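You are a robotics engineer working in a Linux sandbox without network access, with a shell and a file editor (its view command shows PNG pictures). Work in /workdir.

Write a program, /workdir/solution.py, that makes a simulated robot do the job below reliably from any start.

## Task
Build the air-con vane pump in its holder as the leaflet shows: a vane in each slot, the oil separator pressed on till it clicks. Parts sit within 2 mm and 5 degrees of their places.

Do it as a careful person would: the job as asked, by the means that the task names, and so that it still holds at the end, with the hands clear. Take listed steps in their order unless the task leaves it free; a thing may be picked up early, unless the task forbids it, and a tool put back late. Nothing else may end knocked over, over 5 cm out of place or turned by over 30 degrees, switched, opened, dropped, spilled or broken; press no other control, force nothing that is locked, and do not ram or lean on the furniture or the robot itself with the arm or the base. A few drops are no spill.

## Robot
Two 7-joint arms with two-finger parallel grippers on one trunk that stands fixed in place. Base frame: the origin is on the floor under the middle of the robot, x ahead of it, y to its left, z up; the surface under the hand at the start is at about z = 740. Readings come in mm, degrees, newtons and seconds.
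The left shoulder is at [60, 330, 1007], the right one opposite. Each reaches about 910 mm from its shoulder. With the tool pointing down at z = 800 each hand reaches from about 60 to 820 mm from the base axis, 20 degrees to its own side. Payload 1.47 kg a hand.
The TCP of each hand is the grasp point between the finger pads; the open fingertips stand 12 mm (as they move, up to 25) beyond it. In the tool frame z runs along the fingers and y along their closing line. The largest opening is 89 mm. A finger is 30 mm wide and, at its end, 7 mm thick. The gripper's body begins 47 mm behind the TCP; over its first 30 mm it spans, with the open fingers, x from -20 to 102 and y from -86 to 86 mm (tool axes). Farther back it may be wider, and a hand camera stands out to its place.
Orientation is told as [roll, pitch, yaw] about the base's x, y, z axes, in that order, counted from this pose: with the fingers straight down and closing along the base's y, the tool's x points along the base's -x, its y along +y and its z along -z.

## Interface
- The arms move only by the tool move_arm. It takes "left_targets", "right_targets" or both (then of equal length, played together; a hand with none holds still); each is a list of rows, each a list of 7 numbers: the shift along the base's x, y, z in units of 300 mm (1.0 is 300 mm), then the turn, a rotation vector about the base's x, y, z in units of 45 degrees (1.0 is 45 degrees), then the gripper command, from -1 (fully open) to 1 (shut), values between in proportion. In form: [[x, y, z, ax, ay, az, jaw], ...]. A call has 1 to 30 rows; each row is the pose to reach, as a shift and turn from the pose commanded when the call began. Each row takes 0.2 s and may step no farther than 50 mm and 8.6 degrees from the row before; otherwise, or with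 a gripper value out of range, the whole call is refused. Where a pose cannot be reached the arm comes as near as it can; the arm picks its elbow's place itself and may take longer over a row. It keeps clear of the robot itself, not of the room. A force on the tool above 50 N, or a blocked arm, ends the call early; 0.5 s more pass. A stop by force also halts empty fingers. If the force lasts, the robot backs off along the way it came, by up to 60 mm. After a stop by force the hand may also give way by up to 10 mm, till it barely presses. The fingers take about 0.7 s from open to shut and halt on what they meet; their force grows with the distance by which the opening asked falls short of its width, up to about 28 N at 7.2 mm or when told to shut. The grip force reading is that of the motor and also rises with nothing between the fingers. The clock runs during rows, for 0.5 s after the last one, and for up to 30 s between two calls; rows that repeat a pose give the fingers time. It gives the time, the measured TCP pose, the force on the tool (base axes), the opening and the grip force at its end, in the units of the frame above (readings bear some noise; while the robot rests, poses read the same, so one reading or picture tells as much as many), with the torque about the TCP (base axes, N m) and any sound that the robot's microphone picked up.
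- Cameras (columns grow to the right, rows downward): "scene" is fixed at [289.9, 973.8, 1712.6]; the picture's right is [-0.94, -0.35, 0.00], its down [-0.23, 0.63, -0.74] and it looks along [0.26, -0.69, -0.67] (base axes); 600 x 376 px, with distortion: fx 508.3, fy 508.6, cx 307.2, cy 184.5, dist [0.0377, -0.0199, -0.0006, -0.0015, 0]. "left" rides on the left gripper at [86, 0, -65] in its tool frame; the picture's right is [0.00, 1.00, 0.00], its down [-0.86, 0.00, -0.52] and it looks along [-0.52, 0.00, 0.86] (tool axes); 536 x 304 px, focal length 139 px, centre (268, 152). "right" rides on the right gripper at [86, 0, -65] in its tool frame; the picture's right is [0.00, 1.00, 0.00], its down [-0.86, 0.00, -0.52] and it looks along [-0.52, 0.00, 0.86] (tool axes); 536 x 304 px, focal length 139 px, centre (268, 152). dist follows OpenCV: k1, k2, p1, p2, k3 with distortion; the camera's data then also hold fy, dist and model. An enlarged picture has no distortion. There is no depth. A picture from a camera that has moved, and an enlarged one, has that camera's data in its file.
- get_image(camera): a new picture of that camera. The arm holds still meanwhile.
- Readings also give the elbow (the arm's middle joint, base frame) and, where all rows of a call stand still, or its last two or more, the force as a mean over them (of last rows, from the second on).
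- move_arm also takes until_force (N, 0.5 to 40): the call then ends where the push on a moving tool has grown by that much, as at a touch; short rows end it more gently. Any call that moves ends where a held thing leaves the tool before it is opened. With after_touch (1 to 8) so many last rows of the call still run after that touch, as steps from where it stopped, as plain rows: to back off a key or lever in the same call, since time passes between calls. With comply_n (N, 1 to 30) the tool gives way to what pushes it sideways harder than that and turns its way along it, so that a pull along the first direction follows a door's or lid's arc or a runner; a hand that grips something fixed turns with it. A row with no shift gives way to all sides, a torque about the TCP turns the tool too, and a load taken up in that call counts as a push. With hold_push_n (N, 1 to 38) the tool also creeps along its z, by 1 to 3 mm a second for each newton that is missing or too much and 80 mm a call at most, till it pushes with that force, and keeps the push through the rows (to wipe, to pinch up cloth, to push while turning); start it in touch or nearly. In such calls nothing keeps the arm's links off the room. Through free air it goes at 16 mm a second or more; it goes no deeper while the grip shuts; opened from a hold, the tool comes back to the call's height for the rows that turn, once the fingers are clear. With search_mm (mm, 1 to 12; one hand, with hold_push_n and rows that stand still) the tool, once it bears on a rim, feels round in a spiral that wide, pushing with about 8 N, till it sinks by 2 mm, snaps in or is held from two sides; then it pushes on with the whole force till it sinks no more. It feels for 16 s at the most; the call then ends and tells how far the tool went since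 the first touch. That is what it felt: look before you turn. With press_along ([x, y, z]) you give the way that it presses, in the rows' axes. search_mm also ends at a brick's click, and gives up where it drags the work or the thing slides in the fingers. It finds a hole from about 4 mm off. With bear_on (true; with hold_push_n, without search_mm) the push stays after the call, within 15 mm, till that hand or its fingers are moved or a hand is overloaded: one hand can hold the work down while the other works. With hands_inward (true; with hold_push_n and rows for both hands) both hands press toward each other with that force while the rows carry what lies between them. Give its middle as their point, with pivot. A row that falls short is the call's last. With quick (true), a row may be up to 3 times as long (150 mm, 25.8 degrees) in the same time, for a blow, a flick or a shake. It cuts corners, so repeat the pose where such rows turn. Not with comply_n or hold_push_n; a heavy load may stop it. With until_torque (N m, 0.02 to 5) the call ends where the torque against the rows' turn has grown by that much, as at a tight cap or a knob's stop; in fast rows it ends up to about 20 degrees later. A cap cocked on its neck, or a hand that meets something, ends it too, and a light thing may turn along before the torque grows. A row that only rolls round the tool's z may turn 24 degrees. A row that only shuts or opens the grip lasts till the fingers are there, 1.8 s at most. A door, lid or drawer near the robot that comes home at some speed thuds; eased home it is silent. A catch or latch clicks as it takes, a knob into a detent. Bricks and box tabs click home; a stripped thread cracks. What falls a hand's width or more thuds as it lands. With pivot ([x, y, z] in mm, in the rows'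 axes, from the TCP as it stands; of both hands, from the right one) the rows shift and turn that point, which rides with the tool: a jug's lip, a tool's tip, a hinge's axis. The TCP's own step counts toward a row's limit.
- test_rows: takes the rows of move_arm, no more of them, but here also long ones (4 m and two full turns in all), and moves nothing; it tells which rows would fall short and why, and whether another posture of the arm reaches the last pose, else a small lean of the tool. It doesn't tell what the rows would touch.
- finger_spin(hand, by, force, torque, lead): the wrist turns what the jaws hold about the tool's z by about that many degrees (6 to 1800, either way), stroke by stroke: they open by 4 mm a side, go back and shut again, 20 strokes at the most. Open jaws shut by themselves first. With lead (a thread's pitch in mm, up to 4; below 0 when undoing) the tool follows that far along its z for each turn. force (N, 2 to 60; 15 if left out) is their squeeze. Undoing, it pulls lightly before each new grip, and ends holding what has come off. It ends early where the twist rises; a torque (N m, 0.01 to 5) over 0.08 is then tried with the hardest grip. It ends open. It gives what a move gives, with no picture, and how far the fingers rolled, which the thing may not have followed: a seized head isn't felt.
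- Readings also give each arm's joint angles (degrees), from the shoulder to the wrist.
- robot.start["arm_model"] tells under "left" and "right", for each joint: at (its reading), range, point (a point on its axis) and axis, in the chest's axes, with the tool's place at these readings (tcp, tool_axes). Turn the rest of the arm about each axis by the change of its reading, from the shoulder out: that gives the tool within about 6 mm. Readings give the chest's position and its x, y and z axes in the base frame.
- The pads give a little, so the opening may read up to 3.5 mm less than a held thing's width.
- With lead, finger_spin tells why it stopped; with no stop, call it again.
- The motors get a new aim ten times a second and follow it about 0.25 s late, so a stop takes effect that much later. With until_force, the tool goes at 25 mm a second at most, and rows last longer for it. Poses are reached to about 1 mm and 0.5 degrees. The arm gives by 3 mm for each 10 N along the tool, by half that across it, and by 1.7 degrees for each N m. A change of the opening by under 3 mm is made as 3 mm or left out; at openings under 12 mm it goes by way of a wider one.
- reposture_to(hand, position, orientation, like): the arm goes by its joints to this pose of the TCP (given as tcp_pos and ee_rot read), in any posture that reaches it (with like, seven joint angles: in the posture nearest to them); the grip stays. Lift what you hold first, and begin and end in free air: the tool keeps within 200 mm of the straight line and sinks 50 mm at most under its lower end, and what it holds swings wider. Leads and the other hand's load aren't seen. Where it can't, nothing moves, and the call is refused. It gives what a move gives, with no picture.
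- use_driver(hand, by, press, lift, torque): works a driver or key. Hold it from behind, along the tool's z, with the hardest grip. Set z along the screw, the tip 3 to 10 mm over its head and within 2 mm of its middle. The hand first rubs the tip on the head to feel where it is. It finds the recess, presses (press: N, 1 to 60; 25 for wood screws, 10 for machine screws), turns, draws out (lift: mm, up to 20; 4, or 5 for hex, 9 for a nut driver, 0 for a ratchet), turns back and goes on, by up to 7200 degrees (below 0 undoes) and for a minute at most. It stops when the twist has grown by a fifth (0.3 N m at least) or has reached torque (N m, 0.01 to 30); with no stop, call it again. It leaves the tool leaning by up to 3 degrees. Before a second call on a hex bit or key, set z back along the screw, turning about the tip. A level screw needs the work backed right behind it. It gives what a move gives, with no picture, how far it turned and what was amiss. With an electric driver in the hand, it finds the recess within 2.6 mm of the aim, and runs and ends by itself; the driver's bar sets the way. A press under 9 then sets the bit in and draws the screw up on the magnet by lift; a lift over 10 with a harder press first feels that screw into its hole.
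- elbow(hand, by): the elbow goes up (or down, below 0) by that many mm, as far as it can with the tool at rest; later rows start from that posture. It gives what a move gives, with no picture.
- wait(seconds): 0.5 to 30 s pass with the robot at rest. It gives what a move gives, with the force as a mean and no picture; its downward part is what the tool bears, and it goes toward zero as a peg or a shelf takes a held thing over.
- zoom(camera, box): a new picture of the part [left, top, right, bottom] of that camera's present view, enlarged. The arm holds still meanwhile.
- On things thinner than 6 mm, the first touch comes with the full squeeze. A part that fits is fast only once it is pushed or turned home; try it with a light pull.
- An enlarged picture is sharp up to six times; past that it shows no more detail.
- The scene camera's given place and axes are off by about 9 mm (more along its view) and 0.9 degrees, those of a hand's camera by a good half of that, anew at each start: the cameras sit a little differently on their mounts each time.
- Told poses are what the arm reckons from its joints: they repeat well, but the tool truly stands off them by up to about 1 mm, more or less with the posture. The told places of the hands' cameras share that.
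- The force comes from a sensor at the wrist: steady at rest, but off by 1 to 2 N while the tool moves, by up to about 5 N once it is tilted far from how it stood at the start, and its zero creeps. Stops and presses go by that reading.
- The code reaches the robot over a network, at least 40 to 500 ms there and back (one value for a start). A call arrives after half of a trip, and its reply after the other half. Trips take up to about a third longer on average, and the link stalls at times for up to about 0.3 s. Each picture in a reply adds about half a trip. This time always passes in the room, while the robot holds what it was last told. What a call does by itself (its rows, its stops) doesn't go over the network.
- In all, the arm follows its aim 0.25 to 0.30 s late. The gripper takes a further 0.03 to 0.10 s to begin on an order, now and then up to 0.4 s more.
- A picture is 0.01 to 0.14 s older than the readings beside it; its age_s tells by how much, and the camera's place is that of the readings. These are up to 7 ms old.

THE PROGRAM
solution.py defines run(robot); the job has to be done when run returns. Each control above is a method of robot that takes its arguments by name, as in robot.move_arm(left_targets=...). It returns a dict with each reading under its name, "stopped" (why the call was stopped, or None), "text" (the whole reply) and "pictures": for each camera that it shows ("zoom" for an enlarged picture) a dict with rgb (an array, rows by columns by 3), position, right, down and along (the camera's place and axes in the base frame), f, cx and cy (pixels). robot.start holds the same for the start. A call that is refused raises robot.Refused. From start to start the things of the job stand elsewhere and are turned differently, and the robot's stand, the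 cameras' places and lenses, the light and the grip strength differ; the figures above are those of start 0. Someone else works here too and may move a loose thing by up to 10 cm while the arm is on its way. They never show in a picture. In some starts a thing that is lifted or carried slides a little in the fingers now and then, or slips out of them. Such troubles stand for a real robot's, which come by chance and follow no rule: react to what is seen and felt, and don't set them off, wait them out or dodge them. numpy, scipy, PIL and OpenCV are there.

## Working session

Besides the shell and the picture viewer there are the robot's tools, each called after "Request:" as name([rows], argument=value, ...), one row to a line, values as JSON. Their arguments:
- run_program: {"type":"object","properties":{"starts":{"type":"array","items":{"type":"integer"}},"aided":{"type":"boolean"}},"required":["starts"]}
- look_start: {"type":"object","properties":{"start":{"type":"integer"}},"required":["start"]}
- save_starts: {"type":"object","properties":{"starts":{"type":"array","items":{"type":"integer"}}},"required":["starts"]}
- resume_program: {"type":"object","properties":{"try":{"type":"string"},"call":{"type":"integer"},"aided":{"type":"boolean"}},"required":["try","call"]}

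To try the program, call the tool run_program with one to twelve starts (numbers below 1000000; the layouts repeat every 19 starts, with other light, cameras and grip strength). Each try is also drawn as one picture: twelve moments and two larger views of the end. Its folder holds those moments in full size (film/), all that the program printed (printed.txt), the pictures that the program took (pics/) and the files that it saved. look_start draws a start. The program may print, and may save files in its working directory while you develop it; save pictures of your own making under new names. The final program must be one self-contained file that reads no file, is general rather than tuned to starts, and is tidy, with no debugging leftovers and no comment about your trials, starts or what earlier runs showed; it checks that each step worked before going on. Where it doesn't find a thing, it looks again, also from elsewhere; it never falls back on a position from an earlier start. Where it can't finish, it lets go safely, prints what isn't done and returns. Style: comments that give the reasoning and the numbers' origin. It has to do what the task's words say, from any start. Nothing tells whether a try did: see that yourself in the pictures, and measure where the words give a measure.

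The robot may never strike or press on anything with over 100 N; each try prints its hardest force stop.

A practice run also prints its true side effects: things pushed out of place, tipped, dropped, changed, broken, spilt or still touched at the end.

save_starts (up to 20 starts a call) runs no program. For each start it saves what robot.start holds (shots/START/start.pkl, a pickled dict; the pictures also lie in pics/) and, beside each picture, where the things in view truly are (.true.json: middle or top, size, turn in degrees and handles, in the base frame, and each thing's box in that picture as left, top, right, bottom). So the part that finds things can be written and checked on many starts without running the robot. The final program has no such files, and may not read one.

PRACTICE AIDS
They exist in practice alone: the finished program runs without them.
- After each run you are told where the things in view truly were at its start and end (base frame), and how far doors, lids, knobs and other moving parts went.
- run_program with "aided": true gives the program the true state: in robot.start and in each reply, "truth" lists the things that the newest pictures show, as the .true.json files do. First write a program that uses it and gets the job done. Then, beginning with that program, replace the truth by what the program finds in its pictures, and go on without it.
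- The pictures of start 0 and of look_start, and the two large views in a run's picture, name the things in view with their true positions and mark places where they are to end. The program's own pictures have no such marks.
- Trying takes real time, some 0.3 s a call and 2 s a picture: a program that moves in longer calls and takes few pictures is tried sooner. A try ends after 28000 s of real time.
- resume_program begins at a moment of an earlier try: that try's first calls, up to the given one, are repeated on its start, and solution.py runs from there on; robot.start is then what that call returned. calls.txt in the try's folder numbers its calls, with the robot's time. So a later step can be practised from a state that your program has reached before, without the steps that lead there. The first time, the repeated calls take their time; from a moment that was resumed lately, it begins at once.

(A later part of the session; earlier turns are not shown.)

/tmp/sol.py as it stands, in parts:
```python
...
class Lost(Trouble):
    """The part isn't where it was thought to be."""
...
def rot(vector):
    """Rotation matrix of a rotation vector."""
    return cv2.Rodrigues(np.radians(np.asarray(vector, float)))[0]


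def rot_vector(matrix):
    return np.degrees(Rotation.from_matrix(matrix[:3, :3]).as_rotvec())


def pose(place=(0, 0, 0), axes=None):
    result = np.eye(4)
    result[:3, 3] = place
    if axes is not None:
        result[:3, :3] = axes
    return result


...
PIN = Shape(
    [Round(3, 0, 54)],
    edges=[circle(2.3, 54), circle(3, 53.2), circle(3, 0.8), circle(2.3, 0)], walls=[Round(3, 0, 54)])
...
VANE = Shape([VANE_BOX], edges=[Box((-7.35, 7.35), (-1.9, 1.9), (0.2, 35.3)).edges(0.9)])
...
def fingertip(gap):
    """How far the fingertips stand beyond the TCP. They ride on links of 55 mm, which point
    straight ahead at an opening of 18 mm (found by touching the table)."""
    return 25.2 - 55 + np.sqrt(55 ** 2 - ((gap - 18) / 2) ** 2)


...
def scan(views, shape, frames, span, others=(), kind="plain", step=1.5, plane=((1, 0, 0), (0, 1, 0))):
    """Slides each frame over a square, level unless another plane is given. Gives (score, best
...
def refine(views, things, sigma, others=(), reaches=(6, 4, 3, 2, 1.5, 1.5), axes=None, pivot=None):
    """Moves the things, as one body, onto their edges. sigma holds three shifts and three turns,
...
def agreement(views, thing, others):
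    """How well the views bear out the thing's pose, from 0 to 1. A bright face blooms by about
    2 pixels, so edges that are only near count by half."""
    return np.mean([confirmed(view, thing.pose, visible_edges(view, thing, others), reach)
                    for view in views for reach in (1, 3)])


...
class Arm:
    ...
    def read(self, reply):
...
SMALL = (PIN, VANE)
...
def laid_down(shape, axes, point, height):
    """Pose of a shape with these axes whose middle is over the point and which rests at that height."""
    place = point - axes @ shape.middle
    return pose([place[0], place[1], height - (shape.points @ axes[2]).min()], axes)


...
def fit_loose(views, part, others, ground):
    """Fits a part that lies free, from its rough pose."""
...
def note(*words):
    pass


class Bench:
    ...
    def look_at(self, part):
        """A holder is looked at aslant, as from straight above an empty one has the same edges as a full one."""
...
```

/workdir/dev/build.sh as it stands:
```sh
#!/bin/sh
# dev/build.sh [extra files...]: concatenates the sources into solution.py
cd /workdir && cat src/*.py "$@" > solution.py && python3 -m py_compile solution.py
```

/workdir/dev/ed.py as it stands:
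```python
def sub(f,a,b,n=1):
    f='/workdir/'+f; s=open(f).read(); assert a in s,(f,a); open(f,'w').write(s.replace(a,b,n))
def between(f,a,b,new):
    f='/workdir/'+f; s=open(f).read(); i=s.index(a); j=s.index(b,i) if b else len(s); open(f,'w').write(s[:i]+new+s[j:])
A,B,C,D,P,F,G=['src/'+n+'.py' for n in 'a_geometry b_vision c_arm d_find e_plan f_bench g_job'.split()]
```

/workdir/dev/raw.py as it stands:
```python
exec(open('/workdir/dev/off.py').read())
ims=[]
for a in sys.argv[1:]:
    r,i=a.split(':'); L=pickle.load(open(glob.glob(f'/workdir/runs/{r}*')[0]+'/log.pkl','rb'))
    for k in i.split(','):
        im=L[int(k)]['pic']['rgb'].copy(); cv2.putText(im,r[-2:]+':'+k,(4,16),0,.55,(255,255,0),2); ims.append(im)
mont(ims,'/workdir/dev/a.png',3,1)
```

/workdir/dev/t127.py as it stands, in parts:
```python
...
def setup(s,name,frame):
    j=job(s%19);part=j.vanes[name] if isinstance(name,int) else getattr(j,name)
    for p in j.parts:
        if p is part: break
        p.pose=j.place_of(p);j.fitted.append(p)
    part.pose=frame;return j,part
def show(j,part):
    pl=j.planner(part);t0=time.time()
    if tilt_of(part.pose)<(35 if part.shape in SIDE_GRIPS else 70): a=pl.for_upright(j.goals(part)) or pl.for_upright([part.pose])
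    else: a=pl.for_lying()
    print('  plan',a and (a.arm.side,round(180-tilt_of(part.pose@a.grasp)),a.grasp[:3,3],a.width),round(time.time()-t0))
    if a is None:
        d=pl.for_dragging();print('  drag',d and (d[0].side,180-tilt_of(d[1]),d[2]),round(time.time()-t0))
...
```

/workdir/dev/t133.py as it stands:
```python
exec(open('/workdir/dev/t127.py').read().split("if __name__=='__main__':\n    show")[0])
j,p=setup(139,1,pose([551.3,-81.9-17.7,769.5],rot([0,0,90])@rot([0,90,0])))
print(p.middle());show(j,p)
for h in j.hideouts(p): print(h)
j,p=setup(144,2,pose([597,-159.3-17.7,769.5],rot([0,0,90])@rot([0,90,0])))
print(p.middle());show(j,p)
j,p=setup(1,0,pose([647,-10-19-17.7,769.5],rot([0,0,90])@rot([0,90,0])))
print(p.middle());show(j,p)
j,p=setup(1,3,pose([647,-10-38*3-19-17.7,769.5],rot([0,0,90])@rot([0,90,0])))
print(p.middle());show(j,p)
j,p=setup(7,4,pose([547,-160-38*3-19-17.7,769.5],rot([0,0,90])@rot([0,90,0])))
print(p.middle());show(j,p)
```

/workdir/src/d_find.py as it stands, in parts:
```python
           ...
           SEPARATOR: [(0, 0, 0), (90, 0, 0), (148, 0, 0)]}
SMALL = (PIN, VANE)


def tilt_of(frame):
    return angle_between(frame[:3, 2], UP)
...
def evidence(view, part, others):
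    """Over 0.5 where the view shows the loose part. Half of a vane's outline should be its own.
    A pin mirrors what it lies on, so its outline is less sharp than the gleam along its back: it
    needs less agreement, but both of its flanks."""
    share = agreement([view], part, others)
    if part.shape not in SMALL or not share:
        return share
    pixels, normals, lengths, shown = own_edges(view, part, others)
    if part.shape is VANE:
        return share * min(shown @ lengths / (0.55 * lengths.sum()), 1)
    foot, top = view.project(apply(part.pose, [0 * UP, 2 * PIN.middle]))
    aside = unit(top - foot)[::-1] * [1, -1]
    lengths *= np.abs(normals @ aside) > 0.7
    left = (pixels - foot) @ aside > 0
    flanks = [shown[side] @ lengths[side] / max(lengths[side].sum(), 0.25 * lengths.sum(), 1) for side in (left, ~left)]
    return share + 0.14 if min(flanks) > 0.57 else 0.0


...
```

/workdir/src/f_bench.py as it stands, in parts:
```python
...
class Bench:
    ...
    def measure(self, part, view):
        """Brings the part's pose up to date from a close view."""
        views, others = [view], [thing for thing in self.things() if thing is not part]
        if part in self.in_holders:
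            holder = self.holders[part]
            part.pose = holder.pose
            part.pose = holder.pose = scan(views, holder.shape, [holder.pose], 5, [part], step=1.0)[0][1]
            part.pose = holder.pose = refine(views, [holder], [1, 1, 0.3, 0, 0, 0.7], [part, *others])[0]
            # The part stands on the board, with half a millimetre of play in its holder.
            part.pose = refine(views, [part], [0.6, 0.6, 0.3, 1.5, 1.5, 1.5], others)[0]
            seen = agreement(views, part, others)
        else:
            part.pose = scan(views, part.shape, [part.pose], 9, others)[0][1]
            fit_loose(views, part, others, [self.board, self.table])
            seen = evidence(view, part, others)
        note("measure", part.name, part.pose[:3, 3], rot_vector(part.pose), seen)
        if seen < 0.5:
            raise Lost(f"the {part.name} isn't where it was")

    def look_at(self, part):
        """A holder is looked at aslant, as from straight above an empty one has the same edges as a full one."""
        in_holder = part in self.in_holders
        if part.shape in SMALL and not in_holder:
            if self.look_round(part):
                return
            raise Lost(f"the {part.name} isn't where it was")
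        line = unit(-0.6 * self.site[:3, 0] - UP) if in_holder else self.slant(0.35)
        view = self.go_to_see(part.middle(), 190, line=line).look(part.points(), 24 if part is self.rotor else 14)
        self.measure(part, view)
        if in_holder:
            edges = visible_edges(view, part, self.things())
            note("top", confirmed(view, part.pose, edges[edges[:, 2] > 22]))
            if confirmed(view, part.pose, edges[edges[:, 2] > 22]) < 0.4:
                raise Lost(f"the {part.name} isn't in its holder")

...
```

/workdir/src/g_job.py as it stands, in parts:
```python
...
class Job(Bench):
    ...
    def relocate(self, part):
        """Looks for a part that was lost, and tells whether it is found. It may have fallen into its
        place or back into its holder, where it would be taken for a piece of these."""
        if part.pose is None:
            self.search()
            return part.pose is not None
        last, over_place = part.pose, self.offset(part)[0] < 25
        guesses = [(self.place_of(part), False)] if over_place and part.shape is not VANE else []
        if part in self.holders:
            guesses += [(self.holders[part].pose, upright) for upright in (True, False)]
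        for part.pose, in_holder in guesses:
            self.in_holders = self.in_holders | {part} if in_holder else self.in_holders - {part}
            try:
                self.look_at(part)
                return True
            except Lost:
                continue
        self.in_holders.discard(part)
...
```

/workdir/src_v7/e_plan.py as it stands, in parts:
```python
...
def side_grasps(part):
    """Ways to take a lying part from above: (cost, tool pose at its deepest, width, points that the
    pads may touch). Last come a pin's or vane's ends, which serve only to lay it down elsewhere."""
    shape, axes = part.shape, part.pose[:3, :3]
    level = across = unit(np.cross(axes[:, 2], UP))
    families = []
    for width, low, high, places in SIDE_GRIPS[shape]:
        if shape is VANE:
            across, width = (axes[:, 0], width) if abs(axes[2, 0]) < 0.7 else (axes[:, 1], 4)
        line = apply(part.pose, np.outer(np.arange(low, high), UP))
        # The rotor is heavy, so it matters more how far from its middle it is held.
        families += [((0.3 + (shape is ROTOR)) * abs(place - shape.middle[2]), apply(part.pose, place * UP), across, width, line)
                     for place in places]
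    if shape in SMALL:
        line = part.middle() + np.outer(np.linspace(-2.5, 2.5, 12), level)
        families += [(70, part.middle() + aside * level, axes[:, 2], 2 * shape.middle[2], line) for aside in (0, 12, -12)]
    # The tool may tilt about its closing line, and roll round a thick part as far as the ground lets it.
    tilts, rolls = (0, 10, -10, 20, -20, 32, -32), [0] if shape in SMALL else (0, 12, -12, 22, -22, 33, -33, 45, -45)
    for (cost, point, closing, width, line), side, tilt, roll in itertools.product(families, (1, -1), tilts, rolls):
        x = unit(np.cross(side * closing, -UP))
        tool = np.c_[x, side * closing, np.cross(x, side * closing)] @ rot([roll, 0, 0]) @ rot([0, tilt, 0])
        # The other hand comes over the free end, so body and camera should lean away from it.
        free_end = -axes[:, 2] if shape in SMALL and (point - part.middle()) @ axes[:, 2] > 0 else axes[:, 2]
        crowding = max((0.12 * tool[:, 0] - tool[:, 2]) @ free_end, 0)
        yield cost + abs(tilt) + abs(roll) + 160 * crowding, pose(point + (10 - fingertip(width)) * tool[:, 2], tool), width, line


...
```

View /workdir/dev/a.png

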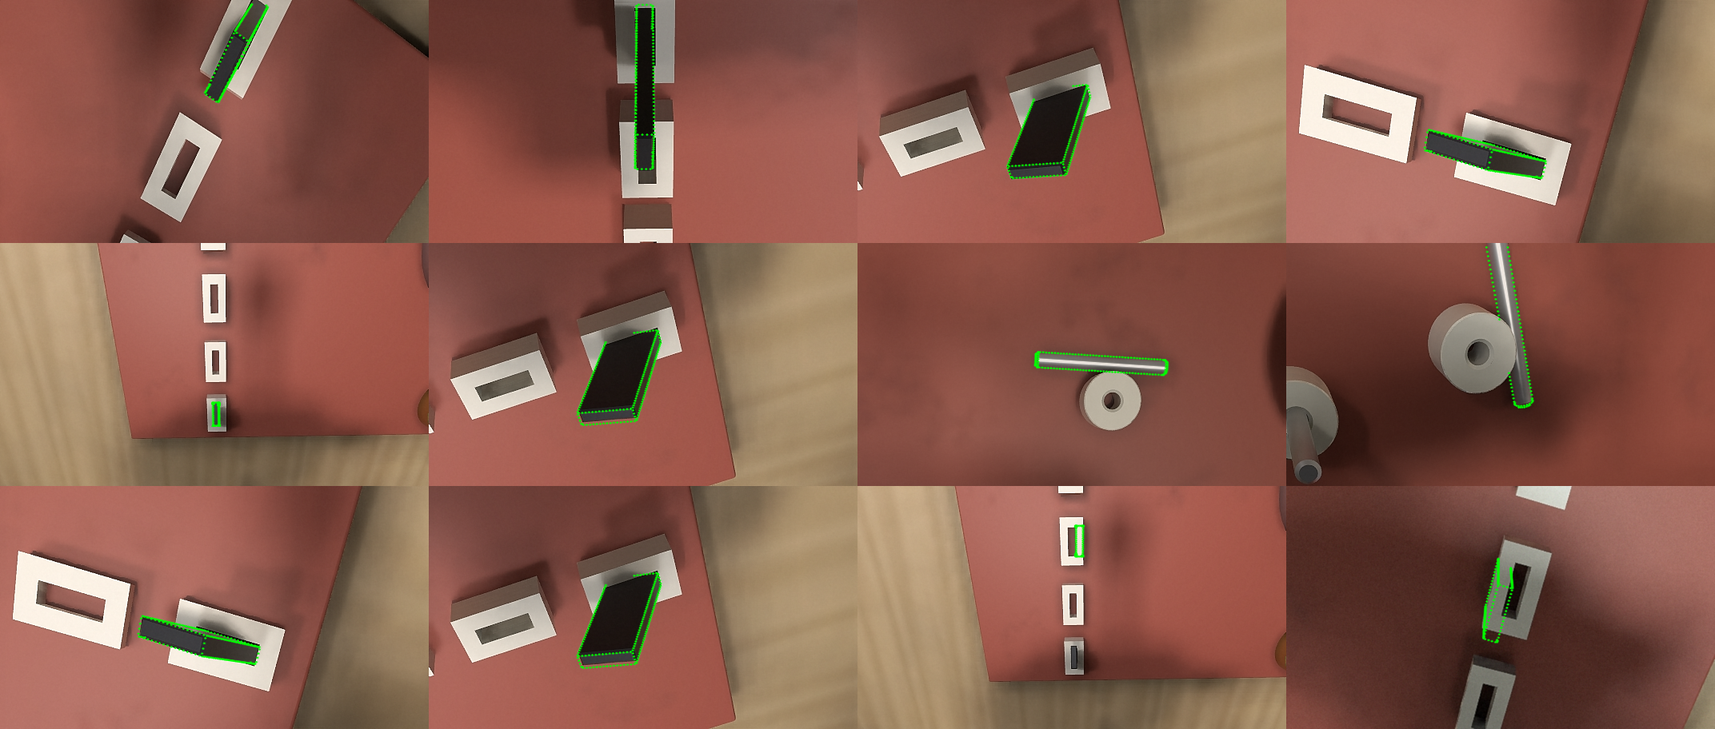

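```bash
cd /workdir && cat > /tmp/e7.py <<'EOF'
exec(open('/workdir/dev/ed.py').read())
between(F,'''            seen = agreement(views, part, others)
        else:''','''    def look_at(''','''            seen = agreement(views, part, others)
        elif part.shape in SMALL:
            # It has just been seen from three sides, which tell its height and lean better.
            part.pose = scan(views, part.shape, [part.pose], 3, others, step=1.0)[0][1]
            part.pose = refine(views, [part], [1.5, 1.5, 0.3, 0.5, 0.5, 3], others)[0]
            seen = agreement(views, part, others) + DULL_OUTLINE
        else:
            part.pose = scan(views, part.shape, [part.pose], 9, others)[0][1]
            fit_loose(views, part, others, [self.board, self.table])
            seen = agreement(views, part, others)
        note("measure", part.name, part.pose[:3, 3], rot_vector(part.pose), seen)
        if seen < 0.5:
            raise Lost(f"the {part.name} isn't where it was")

''')
sub(D,'return share + 0.14 if','return share + DULL_OUTLINE if')
sub(D,'SMALL = (PIN, VANE)\n','''SMALL = (PIN, VANE)
# A small part that lies loose mirrors the ground, so that its outline agrees by this much less.
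DULL_OUTLINE = 0.14
''')
sub(P,'if abs(axes[2, 0]) < 0.7 else','if abs(axes[2, 0]) < abs(axes[2, 1]) else')
EOF
python3 /tmp/e7.py; dev/build.sh; awk '/DROP vane 4/{f=1} /plan vane 5/{f=0} f' runs/032_start153/log.txt | grep -v "#" | cut -c1-150 | head -48;  awk '/DROP vane 2/{f=1} /plan vane 3/{f=0} f' runs/032_start149/log.txt | grep -v "#" | cut -c1-150 | head -16
```

```text
[1080s c631 v96] DROP vane 4 6.01 [ -48.59 -207.3    68.64]
[1084s c634 v96] TROUBLE the vane 4 has slipped out of the fingers
[1091s c639 v97] measure vane 4 [ 646.85 -122.43  752.27] [-0.48 -0.58 90.25] 0.32
[1101s c645 v99] patch [646.58  10.53 766.18] 6 (0.25 [646.69 -48.81 769.28] 0.00 ['vane 4'])
[1117s c648 v100] patch [646.95 -84.47 766.18] 6 (0.80 [ 650.01 -129.07  769.45] 0.00 ['vane 4'])
[1135s c651 v101] measure vane 4 [ 651.4  -125.56  752.13] [ 0.   -0.   92.56] 0.57
[1139s c654 v102] measure vane 4 [ 647.82 -124.85  752.19] [-0.    0.   94.23] 0.72
[1139s c654 v102] plan vane 4 right [-6.82  0.   51.93] 16.00 24 4
[1145s c657 v103] measure vane 4 [ 647.91 -124.54  752.13] [  0.   -0.  100.3] 0.64
[1145s c657 v103] TROUBLE the vane 4 has moved
[1152s c662 v104] measure vane 4 [ 653.01 -116.06  752.4 ] [ 0.    0.   91.31] 0.20
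[1152s c662 v104] TROUBLE the vane 4 isn't where it was
[1156s c666 v105] measure vane 4 [ 646.58 -122.23  752.27] [-0.9   0.   90.35] 0.34
[1167s c672 v107] patch [646.95 -84.47 766.18] 6 (0.73 [ 649.3  -138.73  769.13] 90.00 ['vane 4'])
[1184s c675 v108] measure vane 4 [ 651.38 -156.89  769.33] [-74.15  66.01  74.15] 0.65
[1188s c678 v109] measure vane 4 [ 651.54 -157.83  769.91] [-74.23  65.95  74.23] 0.65
[1188s c678 v109] plan vane 4 right [-19.71   0.    35.06] 80.00 0 4
[1192s c681 v110] measure vane 4 [ 651.86 -164.54  770.01] [-73.87  66.21  73.87] 0.72
[1192s c681 v110] TROUBLE the vane 4 has moved
[1199s c686 v111] measure vane 4 [ 651.99 -167.27  768.73] [-73.7   66.32  73.7 ] 0.87
[1199s c686 v111] plan vane 4 right [-20.89   0.    35.06] 80.00 0 4
[1209s c690 v112] measure vane 4 [ 652.37 -167.48  769.55] [-73.5   66.46  73.5 ] 0.92
[1216s c695 v112] gripped vane 4 14.40 4 [-2.1  0.1  1.6]
[1218s c696 v112] TROUBLE the fingers didn't shut on the vane 4
[1225s c702 v113] measure vane 4 [ 652.39 -167.39  770.61] [-73.86  66.21  73.86] 0.82
[1225s c702 v113] plan vane 4 right [-19.01   0.    42.06] 80.00 0 4
[1234s c705 v114] measure vane 4 [ 650.91 -158.59  771.81] [-73.74  66.3   73.74] 0.71
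[1234s c705 v114] TROUBLE the vane 4 has moved
[1239s c710 v115] measure vane 4 [ 650.91 -156.72  771.62] [-74.13  66.03  74.13] 0.79
[1239s c710 v115] plan vane 4 left [-19.4    0.    37.55] 70.00 0 4
[1251s c715 v116] measure vane 4 [ 652.23 -164.47  769.58] [-73.47  66.48  73.47] 0.68
[1251s c715 v116] TROUBLE the vane 4 has moved
[1264s c721 v117] measure vane 4 [ 652.87 -167.69  769.58] [-73.97  66.14  73.97] 0.74
[1264s c721 v117] plan vane 4 right [-20.04   0.    42.06] 80.00 0 4
[1270s c724 v118] measure vane 4 [ 652.42 -168.86  769.13] [-73.51  66.46  73.51] 0.94
[1278s c729 v118] gripped vane 4 14.40 4 [-0.1  2.2  0.8]
[1279s c730 v118] TROUBLE the fingers didn't shut on the vane 4
[1287s c736 v119] measure vane 4 [ 652.38 -167.64  770.55] [-74.02  66.1   74.02] 0.82
[1287s c736 v119] plan vane 4 right [-19.07  -0.    42.06] 80.00 0 4
[1295s c739 v120] measure vane 4 [ 651.9  -168.4   770.42] [-73.42  66.52  73.42] 0.88
[1303s c744 v120] gripped vane 4 14.40 4 [1.9 0.4 0.5]
[1304s c745 v120] TROUBLE the fingers didn't shut on the vane 4
[1313s c751 v121] measure vane 4 [ 652.56 -167.93  769.39] [-73.61  66.39  73.61] 0.92
[1313s c751 v121] plan vane 4 right [-20.23   0.    42.06] 80.00 0 4
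[1321s c754 v122] measure vane 4 [ 652.44 -168.6   769.4 ] [-73.54  66.44  73.54] 0.93
[1328s c759 v122] gripped vane 4 14.40 4 [0.5 0.3 0.9]
[1329s c760 v122] TROUBLE the fingers didn't shut on the vane 4
[1337s c766 v123] measure vane 4 [ 652.47 -167.4   771.09] [-74.03  66.09  74.03] 0.82
[1004s c527 v82] DROP vane 2 2.87 [ -47.62 -134.07   68.94]
[1009s c530 v82] TROUBLE the vane 2 has slipped out of the fingers
[1020s c536 v83] measure vane 2 [546.75 -48.16 751.97] [-0.25  0.3  90.  ] 0.52
[1020s c536 v83] top 0.51
[1020s c536 v83] plan vane 2 right [ 6.    0.   48.75] 0.00 24 4
[1031s c539 v84] measure vane 2 [546.88 -47.55 752.02] [-0.66 -0.6  90.08] 0.55
[1041s c547 v84] gripped vane 2 0.00 4 [-0.2 -0.2 -0.3]
[1042s c548 v84] TROUBLE the fingers didn't shut on the vane 2
[1056s c555 v85] measure vane 2 [546.45 -48.   752.09] [-0.27 -0.51 89.81] 0.62
[1056s c555 v85] top 0.57
[1056s c555 v85] plan vane 2 left [ 6.    0.   48.75] 0.00 24 4
[1068s c558 v86] measure vane 2 [546.39 -46.89 752.1 ] [ 0.88  0.59 89.8 ] 0.53
[1078s c566 v86] gripped vane 2 0.00 4 [-0.5 -0.1  0.3]
[1080s c567 v86] TROUBLE the fingers didn't shut on the vane 2
[1093s c574 v87] measure vane 2 [546.87 -47.91 752.14] [-0.    0.02 90.02] 0.47
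[1099s c579 v89] patch [523.63 -50.63 780.  ] 1 (0.88 [527.58 -47.9  753.84] 90.00 ['vane 2'])
```

```bash
cd /workdir && python3 dev/raw.py 032_start153:97,101,112,118,122,125 032_start149:83,85,87
```

```text
(no output)
```

View /workdir/dev/a.png

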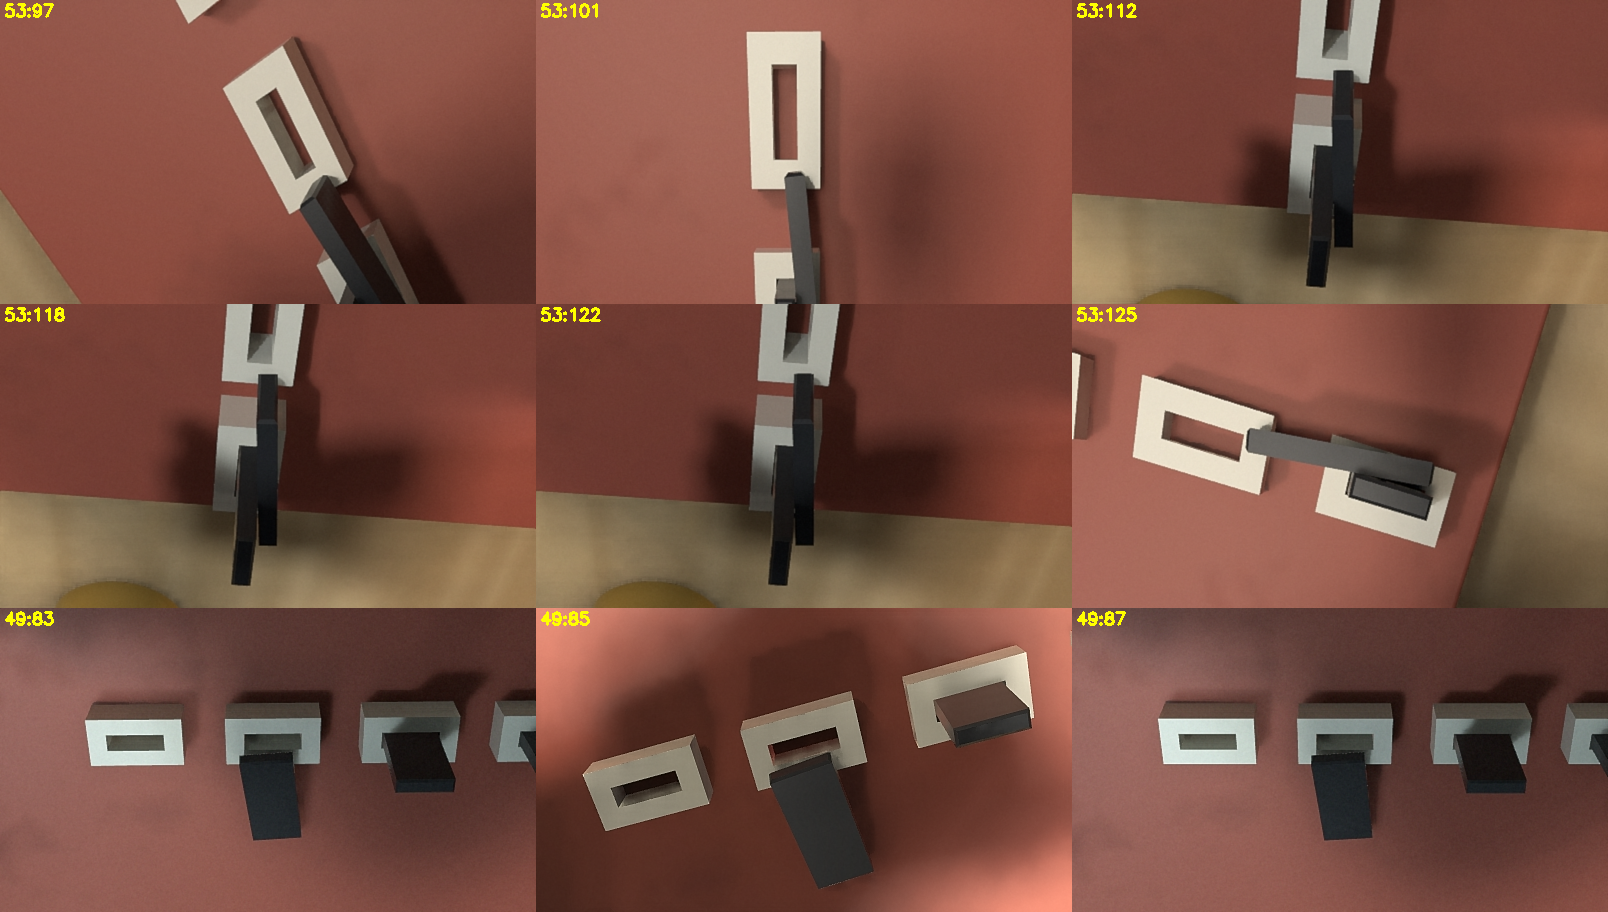

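```bash
cd /workdir && cat > /tmp/e8.py <<'EOF'
exec(open('/workdir/dev/ed.py').read())
sub(G,'for upright in (True, False)]','for in_holder in (False, True)]')
sub(G,'(self.holders[part].pose, upright)','(self.holders[part].pose, in_holder)')
sub(P,'''        yield cost + abs(tilt) + abs(roll) + 160 * crowding, pose(point + (10 - fingertip(width)) * tool[:, 2], tool), width, line
''','''        # The fingertips pass the middle by 10 mm; at a vane on its edge they stay over the block under it.
        depth = (3 if width == 4 else 10) - fingertip(width)
        yield cost + abs(tilt) + abs(roll) + 160 * crowding, pose(point + depth * tool[:, 2], tool), width, line
''')
EOF
python3 /tmp/e8.py; dev/build.sh; python3 dev/t133.py | grep "plan\|drag"; cat > dev/t135.py <<'EOF'
exec(open('/workdir/dev/t127.py').read().split("if __name__=='__main__':\n    show")[0])
for s in (0,1,7,9):
    j,p=setup(s,4,np.eye(4));h=j.holders[p].pose
    for tilt in (22,-22,33,45,60):
        R=h[:3,:3]@rot([0,tilt,0]);p.pose=laid_down(VANE,R,h[:3,3]+h[:3,0]*tilt*0.25,757)
        print(s,tilt,end='');show(j,p)
EOF
python3 dev/t135.py; sed -n '/def relocate/,/def fit/p' src/g_job.py
```

```text
  plan ('right', 0, array([-21.75,   0.  ,  39.5 ]), 4) 0
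  plan ('right', 0, array([-21.75,   0.  ,  32.5 ]), 4) 0
  plan ('right', 0, array([-21.75,   0.  ,  32.5 ]), 4) 0
  plan ('right', 0, array([-21.75,   0.  ,  32.5 ]), 4) 0
  plan ('right', 0, array([-21.75,   0.  ,   3.  ]), 4) 0
0 22  plan ('left', 22, array([-6.  ,  0.  , 48.75]), 4) 7
0 -22  plan ('right', 14, array([ 9.44,  0.  , 50.6 ]), 4) 5
0 33  plan ('left', 33, array([-6.  ,  0.  , 48.75]), 4) 8
0 45  plan ('right', 0, array([-15.38,   0.  ,  47.88]), 4) 0
0 60  plan ('right', 0, array([-18.84,   0.  ,  43.38]), 4) 0
    def relocate(self, part):
        """Looks for a part that was lost, and tells whether it is found. It may have fallen into its
        place or back into its holder, where it would be taken for a piece of these."""
        if part.pose is None:
            self.search()
            return part.pose is not None
        last, over_place = part.pose, self.offset(part)[0] < 25
        guesses = [(self.place_of(part), False)] if over_place and part.shape is not VANE else []
        if part in self.holders:
            guesses += [(self.holders[part].pose, in_holder) for in_holder in (False, True)]
        for part.pose, in_holder in guesses:
            self.in_holders = self.in_holders | {part} if in_holder else self.in_holders - {part}
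            try:
                self.look_at(part)
                return True
            except Lost:
                continue
        self.in_holders.discard(part)
        part.pose = None
        # First come the places under its way: where it was last thought to be, and round its holder.
        ends = [last[:3, 3]] + [frame[:3, 3] for frame, in_holder in guesses if in_holder]
        near, far = [], []
        for points in self.hideouts(part):
            beside = min(length((point - end)[:2]) for point in points for end in ends)
            (near if beside < 20 else far).append(partial(self.look_round, part, points))
        for search in (partial(self.search, [last[:3, 3] * [1, 1, 0] + TABLE_HEIGHT * UP]), *near, self.search, *far):
            search()
            if part.pose is not None:
                return True
        # A vane in its slot looks much like the empty slot; a pin is felt for.
        fallen_in = over_place and part.shape in SMALL
        part.pose = self.place_of(part) if fallen_in else last
        return fallen_in

    def fit(self, part):Traceback (most recent call last):
  File "/workdir/dev/t135.py", line 3, in <module>
    j,p=setup(s,4,np.eye(4));h=j.holders[p].pose
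        ~~~~~^^^^^^^^^^^^^^^
  File "<string>", line 9, in setup
  File "<string>", line 7, in job
TypeError: 'numpy.ndarray' object is not callable
```

```bash
cd /workdir && dev/build.sh dev/dbg.py dev/stress2.py
```

```text
(no output)
```

Request:
run_program(starts=[150,151,152,153,154,155,156,157])

```text
start 150: the program ran to its end; ended at 1863 s after 888 calls; force stops 0; side effects: none; picture: runs/033_start150/film.png
truly, at the start (base frame, mm): dowel pin middle [527.0, 205.0, 779.0], turned -90.0 degrees; dowel pin middle [582.0, 205.0, 779.0], turned -90.0 degrees; oval-bore cylinder middle [566.0, 341.0, 770.0], turned 66.0 degrees; slotted rotor middle [648.0, 186.0, 799.0], turned -11.0 degrees; sliding vane middle [547.0, -10.0, 770.0], turned -90.0 degrees; sliding vane middle [547.0, -48.0, 770.0], turned -90.0 degrees; sliding vane middle [547.0, -86.0, 770.0], turned -90.0 degrees; sliding vane middle [547.0, -124.0, 770.0], turned -90.0 degrees; sliding vane middle [547.0, -162.0, 770.0], turned -90.0 degrees; compressor rear plate middle [648.0, -195.0, 763.0], turned 52.0 degrees; oil separator middle [401.0, 48.0, 757.0], turned 149.0 degrees; compressor front head middle [597.0, 90.0, 776.0], turned -90.0 degrees; red work board middle [627.0, 90.0, 766.0], turned -90.0 degrees
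truly, at the end (base frame, mm): dowel pin middle [558.0, 90.0, 816.0], turned -105.0 degrees; dowel pin middle [634.0, 90.0, 816.0], turned -104.0 degrees; oval-bore cylinder middle [596.0, 90.0, 816.0], turned 89.0 degrees; slotted rotor middle [596.0, 90.0, 805.0], turned -19.0 degrees; sliding vane middle [607.0, 104.0, 816.0], turned -127.0 degrees; sliding vane middle [586.0, 104.0, 816.0], turned -55.0 degrees; sliding vane middle [579.0, 85.0, 816.0], turned 17.0 degrees; sliding vane middle [596.0, 73.0, 816.0], turned -91.0 degrees; sliding vane middle [614.0, 84.0, 816.0], turned 161.0 degrees; compressor rear plate middle [596.0, 90.0, 847.0], turned 90.0 degrees; oil separator middle [596.0, 90.0, 864.0], turned 39.0 degrees; yellow patch lead middle [555.0, 840.0, 742.0]
The pump is built.

start 151: the program ran to its end; ended at 1960 s after 869 calls; force stops 0; side effects: none; picture: runs/033_start151/film.png
truly, at the start (base frame, mm): dowel pin middle [527.0, 55.0, 779.0], turned -90.0 degrees; dowel pin middle [582.0, 55.0, 779.0], turned -90.0 degrees; oval-bore cylinder middle [700.0, 160.0, 770.0], turned 122.0 degrees; slotted rotor middle [637.0, 45.0, 799.0], turned -165.0 degrees; sliding vane middle [547.0, -160.0, 770.0], turned -90.0 degrees; sliding vane middle [547.0, -198.0, 770.0], turned -90.0 degrees; sliding vane middle [547.0, -236.0, 770.0], turned -90.0 degrees; sliding vane middle [547.0, -274.0, 770.0], turned -90.0 degrees; sliding vane middle [547.0, -312.0, 770.0], turned -90.0 degrees; compressor rear plate middle [723.0, -211.0, 765.0], turned -88.0 degrees; oil separator middle [595.0, -285.0, 770.0], turned 157.0 degrees; compressor front head middle [597.0, -60.0, 776.0], turned -90.0 degrees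; red work board middle [627.0, -60.0, 766.0], turned -90.0 degrees
truly, at the end (base frame, mm): dowel pin middle [635.0, -60.0, 816.0], turned -106.0 degrees; oval-bore cylinder middle [597.0, -59.0, 816.0], turned -91.0 degrees; slotted rotor middle [597.0, -59.0, 805.0], turned -164.0 degrees; sliding vane middle [607.0, -46.0, 816.0], turned 52.0 degrees; sliding vane middle [587.0, -45.0, 816.0], turned -56.0 degrees; sliding vane middle [580.0, -64.0, 816.0], turned -164.0 degrees; sliding vane middle [596.0, -77.0, 816.0], turned -92.0 degrees; sliding vane middle [613.0, -66.0, 816.0], turned -20.0 degrees; compressor rear plate middle [596.0, -59.0, 847.0], turned -91.0 degrees; oil separator middle [596.0, -59.0, 864.0], turned -159.0 degrees; yellow patch lead middle [555.0, 690.0, 742.0]; yellow banana plug middle [688.0, 664.0, 746.0], turned 90.0 degrees; yellow banana plug middle [688.0, 716.0, 746.0], turned 90.0 degrees
The pump is built.

start 152: the program ran to its end; ended at 2686 s after 1185 calls; force stops 0; side effects: none; picture: runs/033_start152/film.png
truly, at the start (base frame, mm): dowel pin middle [577.0, 205.0, 779.0], turned -90.0 degrees; dowel pin middle [632.0, 205.0, 779.0], turned -90.0 degrees; oval-bore cylinder middle [702.0, 347.0, 770.0], turned -40.0 degrees; slotted rotor middle [511.0, 214.0, 787.0], turned -9.0 degrees; sliding vane middle [597.0, -10.0, 770.0], turned -90.0 degrees; sliding vane middle [597.0, -48.0, 770.0], turned -90.0 degrees; sliding vane middle [597.0, -86.0, 770.0], turned -90.0 degrees; sliding vane middle [597.0, -124.0, 770.0], turned -90.0 degrees; sliding vane middle [597.0, -162.0, 770.0], turned -90.0 degrees; compressor rear plate middle [768.0, -51.0, 765.0], turned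 105.0 degrees; oil separator middle [772.0, -159.0, 770.0], turned -172.0 degrees; compressor front head middle [647.0, 90.0, 776.0], turned -90.0 degrees; red work board middle [677.0, 90.0, 766.0], turned -90.0 degrees
truly, at the end (base frame, mm): dowel pin middle [685.0, 90.0, 816.0], turned -76.0 degrees; oval-bore cylinder middle [647.0, 91.0, 816.0], turned -91.0 degrees; slotted rotor middle [647.0, 91.0, 805.0], turned -20.0 degrees; compressor rear plate middle [647.0, 91.0, 847.0], turned 89.0 degrees; oil separator middle [647.0, 91.0, 864.0], turned -139.0 degrees; yellow patch lead middle [605.0, 840.0, 742.0]
The pump is built.

start 153: the program ran to its end; ended at 1933 s after 912 calls; force stops 0; side effects: none; picture: runs/033_start153/film.png
truly, at the start (base frame, mm): dowel pin middle [627.0, 205.0, 779.0], turned -90.0 degrees; dowel pin middle [682.0, 205.0, 779.0], turned -90.0 degrees; oval-bore cylinder middle [735.0, 358.0, 770.0], turned 78.0 degrees; slotted rotor middle [844.0, 243.0, 799.0], turned 30.0 degrees; sliding vane middle [647.0, -10.0, 770.0], turned -90.0 degrees; sliding vane middle [647.0, -48.0, 770.0], turned -90.0 degrees; sliding vane middle [647.0, -86.0, 770.0], turned -90.0 degrees; sliding vane middle [647.0, -124.0, 770.0], turned -90.0 degrees; sliding vane middle [647.0, -162.0, 770.0], turned -90.0 degrees; compressor rear plate middle [819.0, -8.0, 765.0], turned -149.0 degrees; oil separator middle [614.0, -252.0, 758.0], turned 45.0 degrees
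truly, at the end (base frame, mm): dowel pin middle [658.0, 90.0, 816.0], turned -77.0 degrees; dowel pin middle [734.0, 91.0, 816.0], turned -89.0 degrees; oval-bore cylinder middle [696.0, 90.0, 816.0], turned 91.0 degrees; sliding vane middle [713.0, 85.0, 816.0], turned -18.0 degrees; sliding vane middle [707.0, 104.0, 816.0], turned -126.0 degrees; sliding vane middle [686.0, 104.0, 816.0], turned -55.0 degrees; sliding vane middle [679.0, 85.0, 816.0], turned -163.0 degrees; compressor rear plate middle [696.0, 90.0, 847.0], turned -90.0 degrees; oil separator middle [696.0, 90.0, 864.0], turned -99.0 degrees
The pump is built.

start 154: the program ran to its end; ended at 2270 s after 1032 calls; force stops 0; side effects: none; picture: runs/033_start154/film.png
truly, at the start (base frame, mm): dowel pin middle [527.0, 205.0, 779.0], turned -90.0 degrees; dowel pin middle [582.0, 205.0, 779.0], turned -90.0 degrees; oval-bore cylinder middle [469.0, 128.0, 768.0], turned 27.0 degrees; slotted rotor middle [747.0, 177.0, 799.0], turned -129.0 degrees; sliding vane middle [547.0, -10.0, 770.0], turned -90.0 degrees; sliding vane middle [547.0, -48.0, 770.0], turned -90.0 degrees; sliding vane middle [547.0, -86.0, 770.0], turned -90.0 degrees; sliding vane middle [547.0, -124.0, 770.0], turned -90.0 degrees; sliding vane middle [547.0, -162.0, 770.0], turned -90.0 degrees; compressor rear plate middle [474.0, -192.0, 763.0], turned 173.0 degrees; oil separator middle [666.0, -201.0, 765.0], turned 28.0 degrees; compressor front head middle [597.0, 90.0, 776.0], turned -90.0 degrees; red work board middle [627.0, 90.0, 766.0], turned -90.0 degrees
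truly, at the end (base frame, mm): dowel pin middle [560.0, 89.0, 816.0], turned 92.0 degrees; dowel pin middle [636.0, 91.0, 816.0], turned -116.0 degrees; oval-bore cylinder middle [598.0, 90.0, 816.0], turned 91.0 degrees; slotted rotor middle [597.0, 90.0, 805.0], turned -161.0 degrees; sliding vane middle [614.0, 85.0, 816.0], turned -17.0 degrees; sliding vane middle [609.0, 106.0, 816.0], turned -125.0 degrees; sliding vane middle [587.0, 103.0, 816.0], turned 126.0 degrees; sliding vane middle [581.0, 84.0, 816.0], turned 19.0 degrees; sliding vane middle [598.0, 73.0, 816.0], turned -89.0 degrees; compressor rear plate middle [597.0, 90.0, 847.0], turned -88.0 degrees; oil separator middle [597.0, 90.0, 864.0], turned 108.0 degrees; yellow patch lead middle [556.0, 840.0, 742.0]
The pump is built.

start 155: the program ran to its end; ended at 2059 s after 966 calls; force stops 0; side effects: none; picture: runs/033_start155/film.png
truly, at the start (base frame, mm): dowel pin middle [577.0, 155.0, 779.0], turned -90.0 degrees; dowel pin middle [632.0, 155.0, 779.0], turned -90.0 degrees; oval-bore cylinder middle [647.0, 245.0, 770.0], turned 168.0 degrees; slotted rotor middle [782.0, 142.0, 799.0], turned -144.0 degrees; sliding vane middle [597.0, -60.0, 770.0], turned -90.0 degrees; sliding vane middle [597.0, -98.0, 770.0], turned -90.0 degrees; sliding vane middle [597.0, -136.0, 770.0], turned -90.0 degrees; sliding vane middle [597.0, -174.0, 770.0], turned -90.0 degrees; sliding vane middle [597.0, -212.0, 770.0], turned -90.0 degrees; compressor rear plate middle [524.0, -123.0, 764.0], turned -167.0 degrees; oil separator middle [617.0, -275.0, 758.0], turned -49.0 degrees; compressor front head middle [647.0, 40.0, 776.0], turned -90.0 degrees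; red work board middle [677.0, 40.0, 766.0], turned -90.0 degrees
truly, at the end (base frame, mm): dowel pin middle [608.0, 41.0, 816.0], turned -104.0 degrees; dowel pin middle [685.0, 40.0, 816.0], turned -90.0 degrees; oval-bore cylinder middle [647.0, 41.0, 816.0], turned 89.0 degrees; slotted rotor middle [646.0, 40.0, 805.0], turned -165.0 degrees; sliding vane middle [658.0, 55.0, 816.0], turned 52.0 degrees; sliding vane middle [637.0, 55.0, 816.0], turned -56.0 degrees; sliding vane middle [629.0, 36.0, 816.0], turned -165.0 degrees; sliding vane middle [646.0, 22.0, 816.0], turned -93.0 degrees; sliding vane middle [663.0, 34.0, 816.0], turned -21.0 degrees; compressor rear plate middle [646.0, 41.0, 847.0], turned -91.0 degrees; oil separator middle [646.0, 41.0, 864.0], turned -53.0 degrees; yellow patch lead middle [605.0, 790.0, 742.0]
The pump is built.

start 156: the program ran to its end; ended at 2063 s after 799 calls; force stops 0; side effects: none; picture: runs/033_start156/film.png
truly, at the start (base frame, mm): dowel pin middle [627.0, 205.0, 779.0], turned -90.0 degrees; dowel pin middle [682.0, 205.0, 779.0], turned -90.0 degrees; oval-bore cylinder middle [556.0, 34.0, 766.0], turned -137.0 degrees; slotted rotor middle [564.0, 267.0, 787.0], turned -141.0 degrees; sliding vane middle [647.0, -10.0, 770.0], turned -90.0 degrees; sliding vane middle [647.0, -48.0, 770.0], turned -90.0 degrees; sliding vane middle [647.0, -86.0, 770.0], turned -90.0 degrees; sliding vane middle [647.0, -124.0, 770.0], turned -90.0 degrees; sliding vane middle [647.0, -162.0, 770.0], turned -90.0 degrees; compressor rear plate middle [730.0, -77.0, 765.0], turned -66.0 degrees; oil separator middle [645.0, -212.0, 758.0], turned -56.0 degrees; compressor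 front head middle [697.0, 90.0, 776.0], turned -90.0 degrees
truly, at the end (base frame, mm): oval-bore cylinder middle [698.0, 90.0, 816.0], turned -90.0 degrees; slotted rotor middle [698.0, 90.0, 805.0], turned -157.0 degrees; sliding vane middle [707.0, 105.0, 816.0], turned -121.0 degrees; sliding vane middle [650.0, 86.0, 754.0], turned -171.0 degrees; sliding vane middle [647.0, -86.0, 770.0], turned -90.0 degrees; sliding vane middle [647.0, -124.0, 770.0], turned -90.0 degrees; sliding vane middle [647.0, -162.0, 770.0], turned -90.0 degrees; compressor rear plate middle [730.0, -77.0, 765.0], turned -66.0 degrees; oil separator middle [645.0, -212.0, 758.0], turned -56.0 degrees
Stopped: the vane 2 couldn't be fitted.
Not fitted: vane 2, vane 3, vane 4, vane 5, rear plate, oil separator.

start 157: the program ran to its end; ended at 1898 s after 851 calls; force stops 0; side effects: none; picture: runs/033_start157/film.png
truly, at the start (base frame, mm): dowel pin middle [577.0, 105.0, 779.0], turned -90.0 degrees; dowel pin middle [632.0, 105.0, 779.0], turned -90.0 degrees; oval-bore cylinder middle [776.0, 234.0, 770.0], turned 91.0 degrees; slotted rotor middle [510.0, 83.0, 787.0], turned 116.0 degrees; sliding vane middle [597.0, -110.0, 770.0], turned -90.0 degrees; sliding vane middle [597.0, -148.0, 770.0], turned -90.0 degrees; sliding vane middle [597.0, -186.0, 770.0], turned -90.0 degrees; sliding vane middle [597.0, -224.0, 770.0], turned -90.0 degrees; sliding vane middle [597.0, -262.0, 770.0], turned -90.0 degrees; compressor rear plate middle [546.0, -341.0, 753.0], turned -73.0 degrees; oil separator middle [552.0, -210.0, 770.0], turned 132.0 degrees; compressor front head middle [647.0, -10.0, 776.0], turned -90.0 degrees; red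 work board middle [677.0, -10.0, 766.0], turned -90.0 degrees
truly, at the end (base frame, mm): dowel pin middle [684.0, -9.0, 816.0], turned -89.0 degrees; oval-bore cylinder middle [646.0, -10.0, 816.0], turned 91.0 degrees; slotted rotor middle [646.0, -10.0, 805.0], turned 128.0 degrees; sliding vane middle [657.0, 6.0, 816.0], turned -125.0 degrees; sliding vane middle [636.0, 4.0, 816.0], turned -52.0 degrees; sliding vane middle [629.0, -16.0, 816.0], turned 19.0 degrees; sliding vane middle [646.0, -27.0, 816.0], turned -88.0 degrees; sliding vane middle [663.0, -15.0, 816.0], turned -17.0 degrees; compressor rear plate middle [646.0, -10.0, 847.0], turned -89.0 degrees; oil separator middle [646.0, -10.0, 864.0], turned 163.0 degrees; yellow patch lead middle [605.0, 740.0, 742.0]; yellow banana plug middle [738.0, 714.0, 746.0], turned 90.0 degrees
The pump is built.
```

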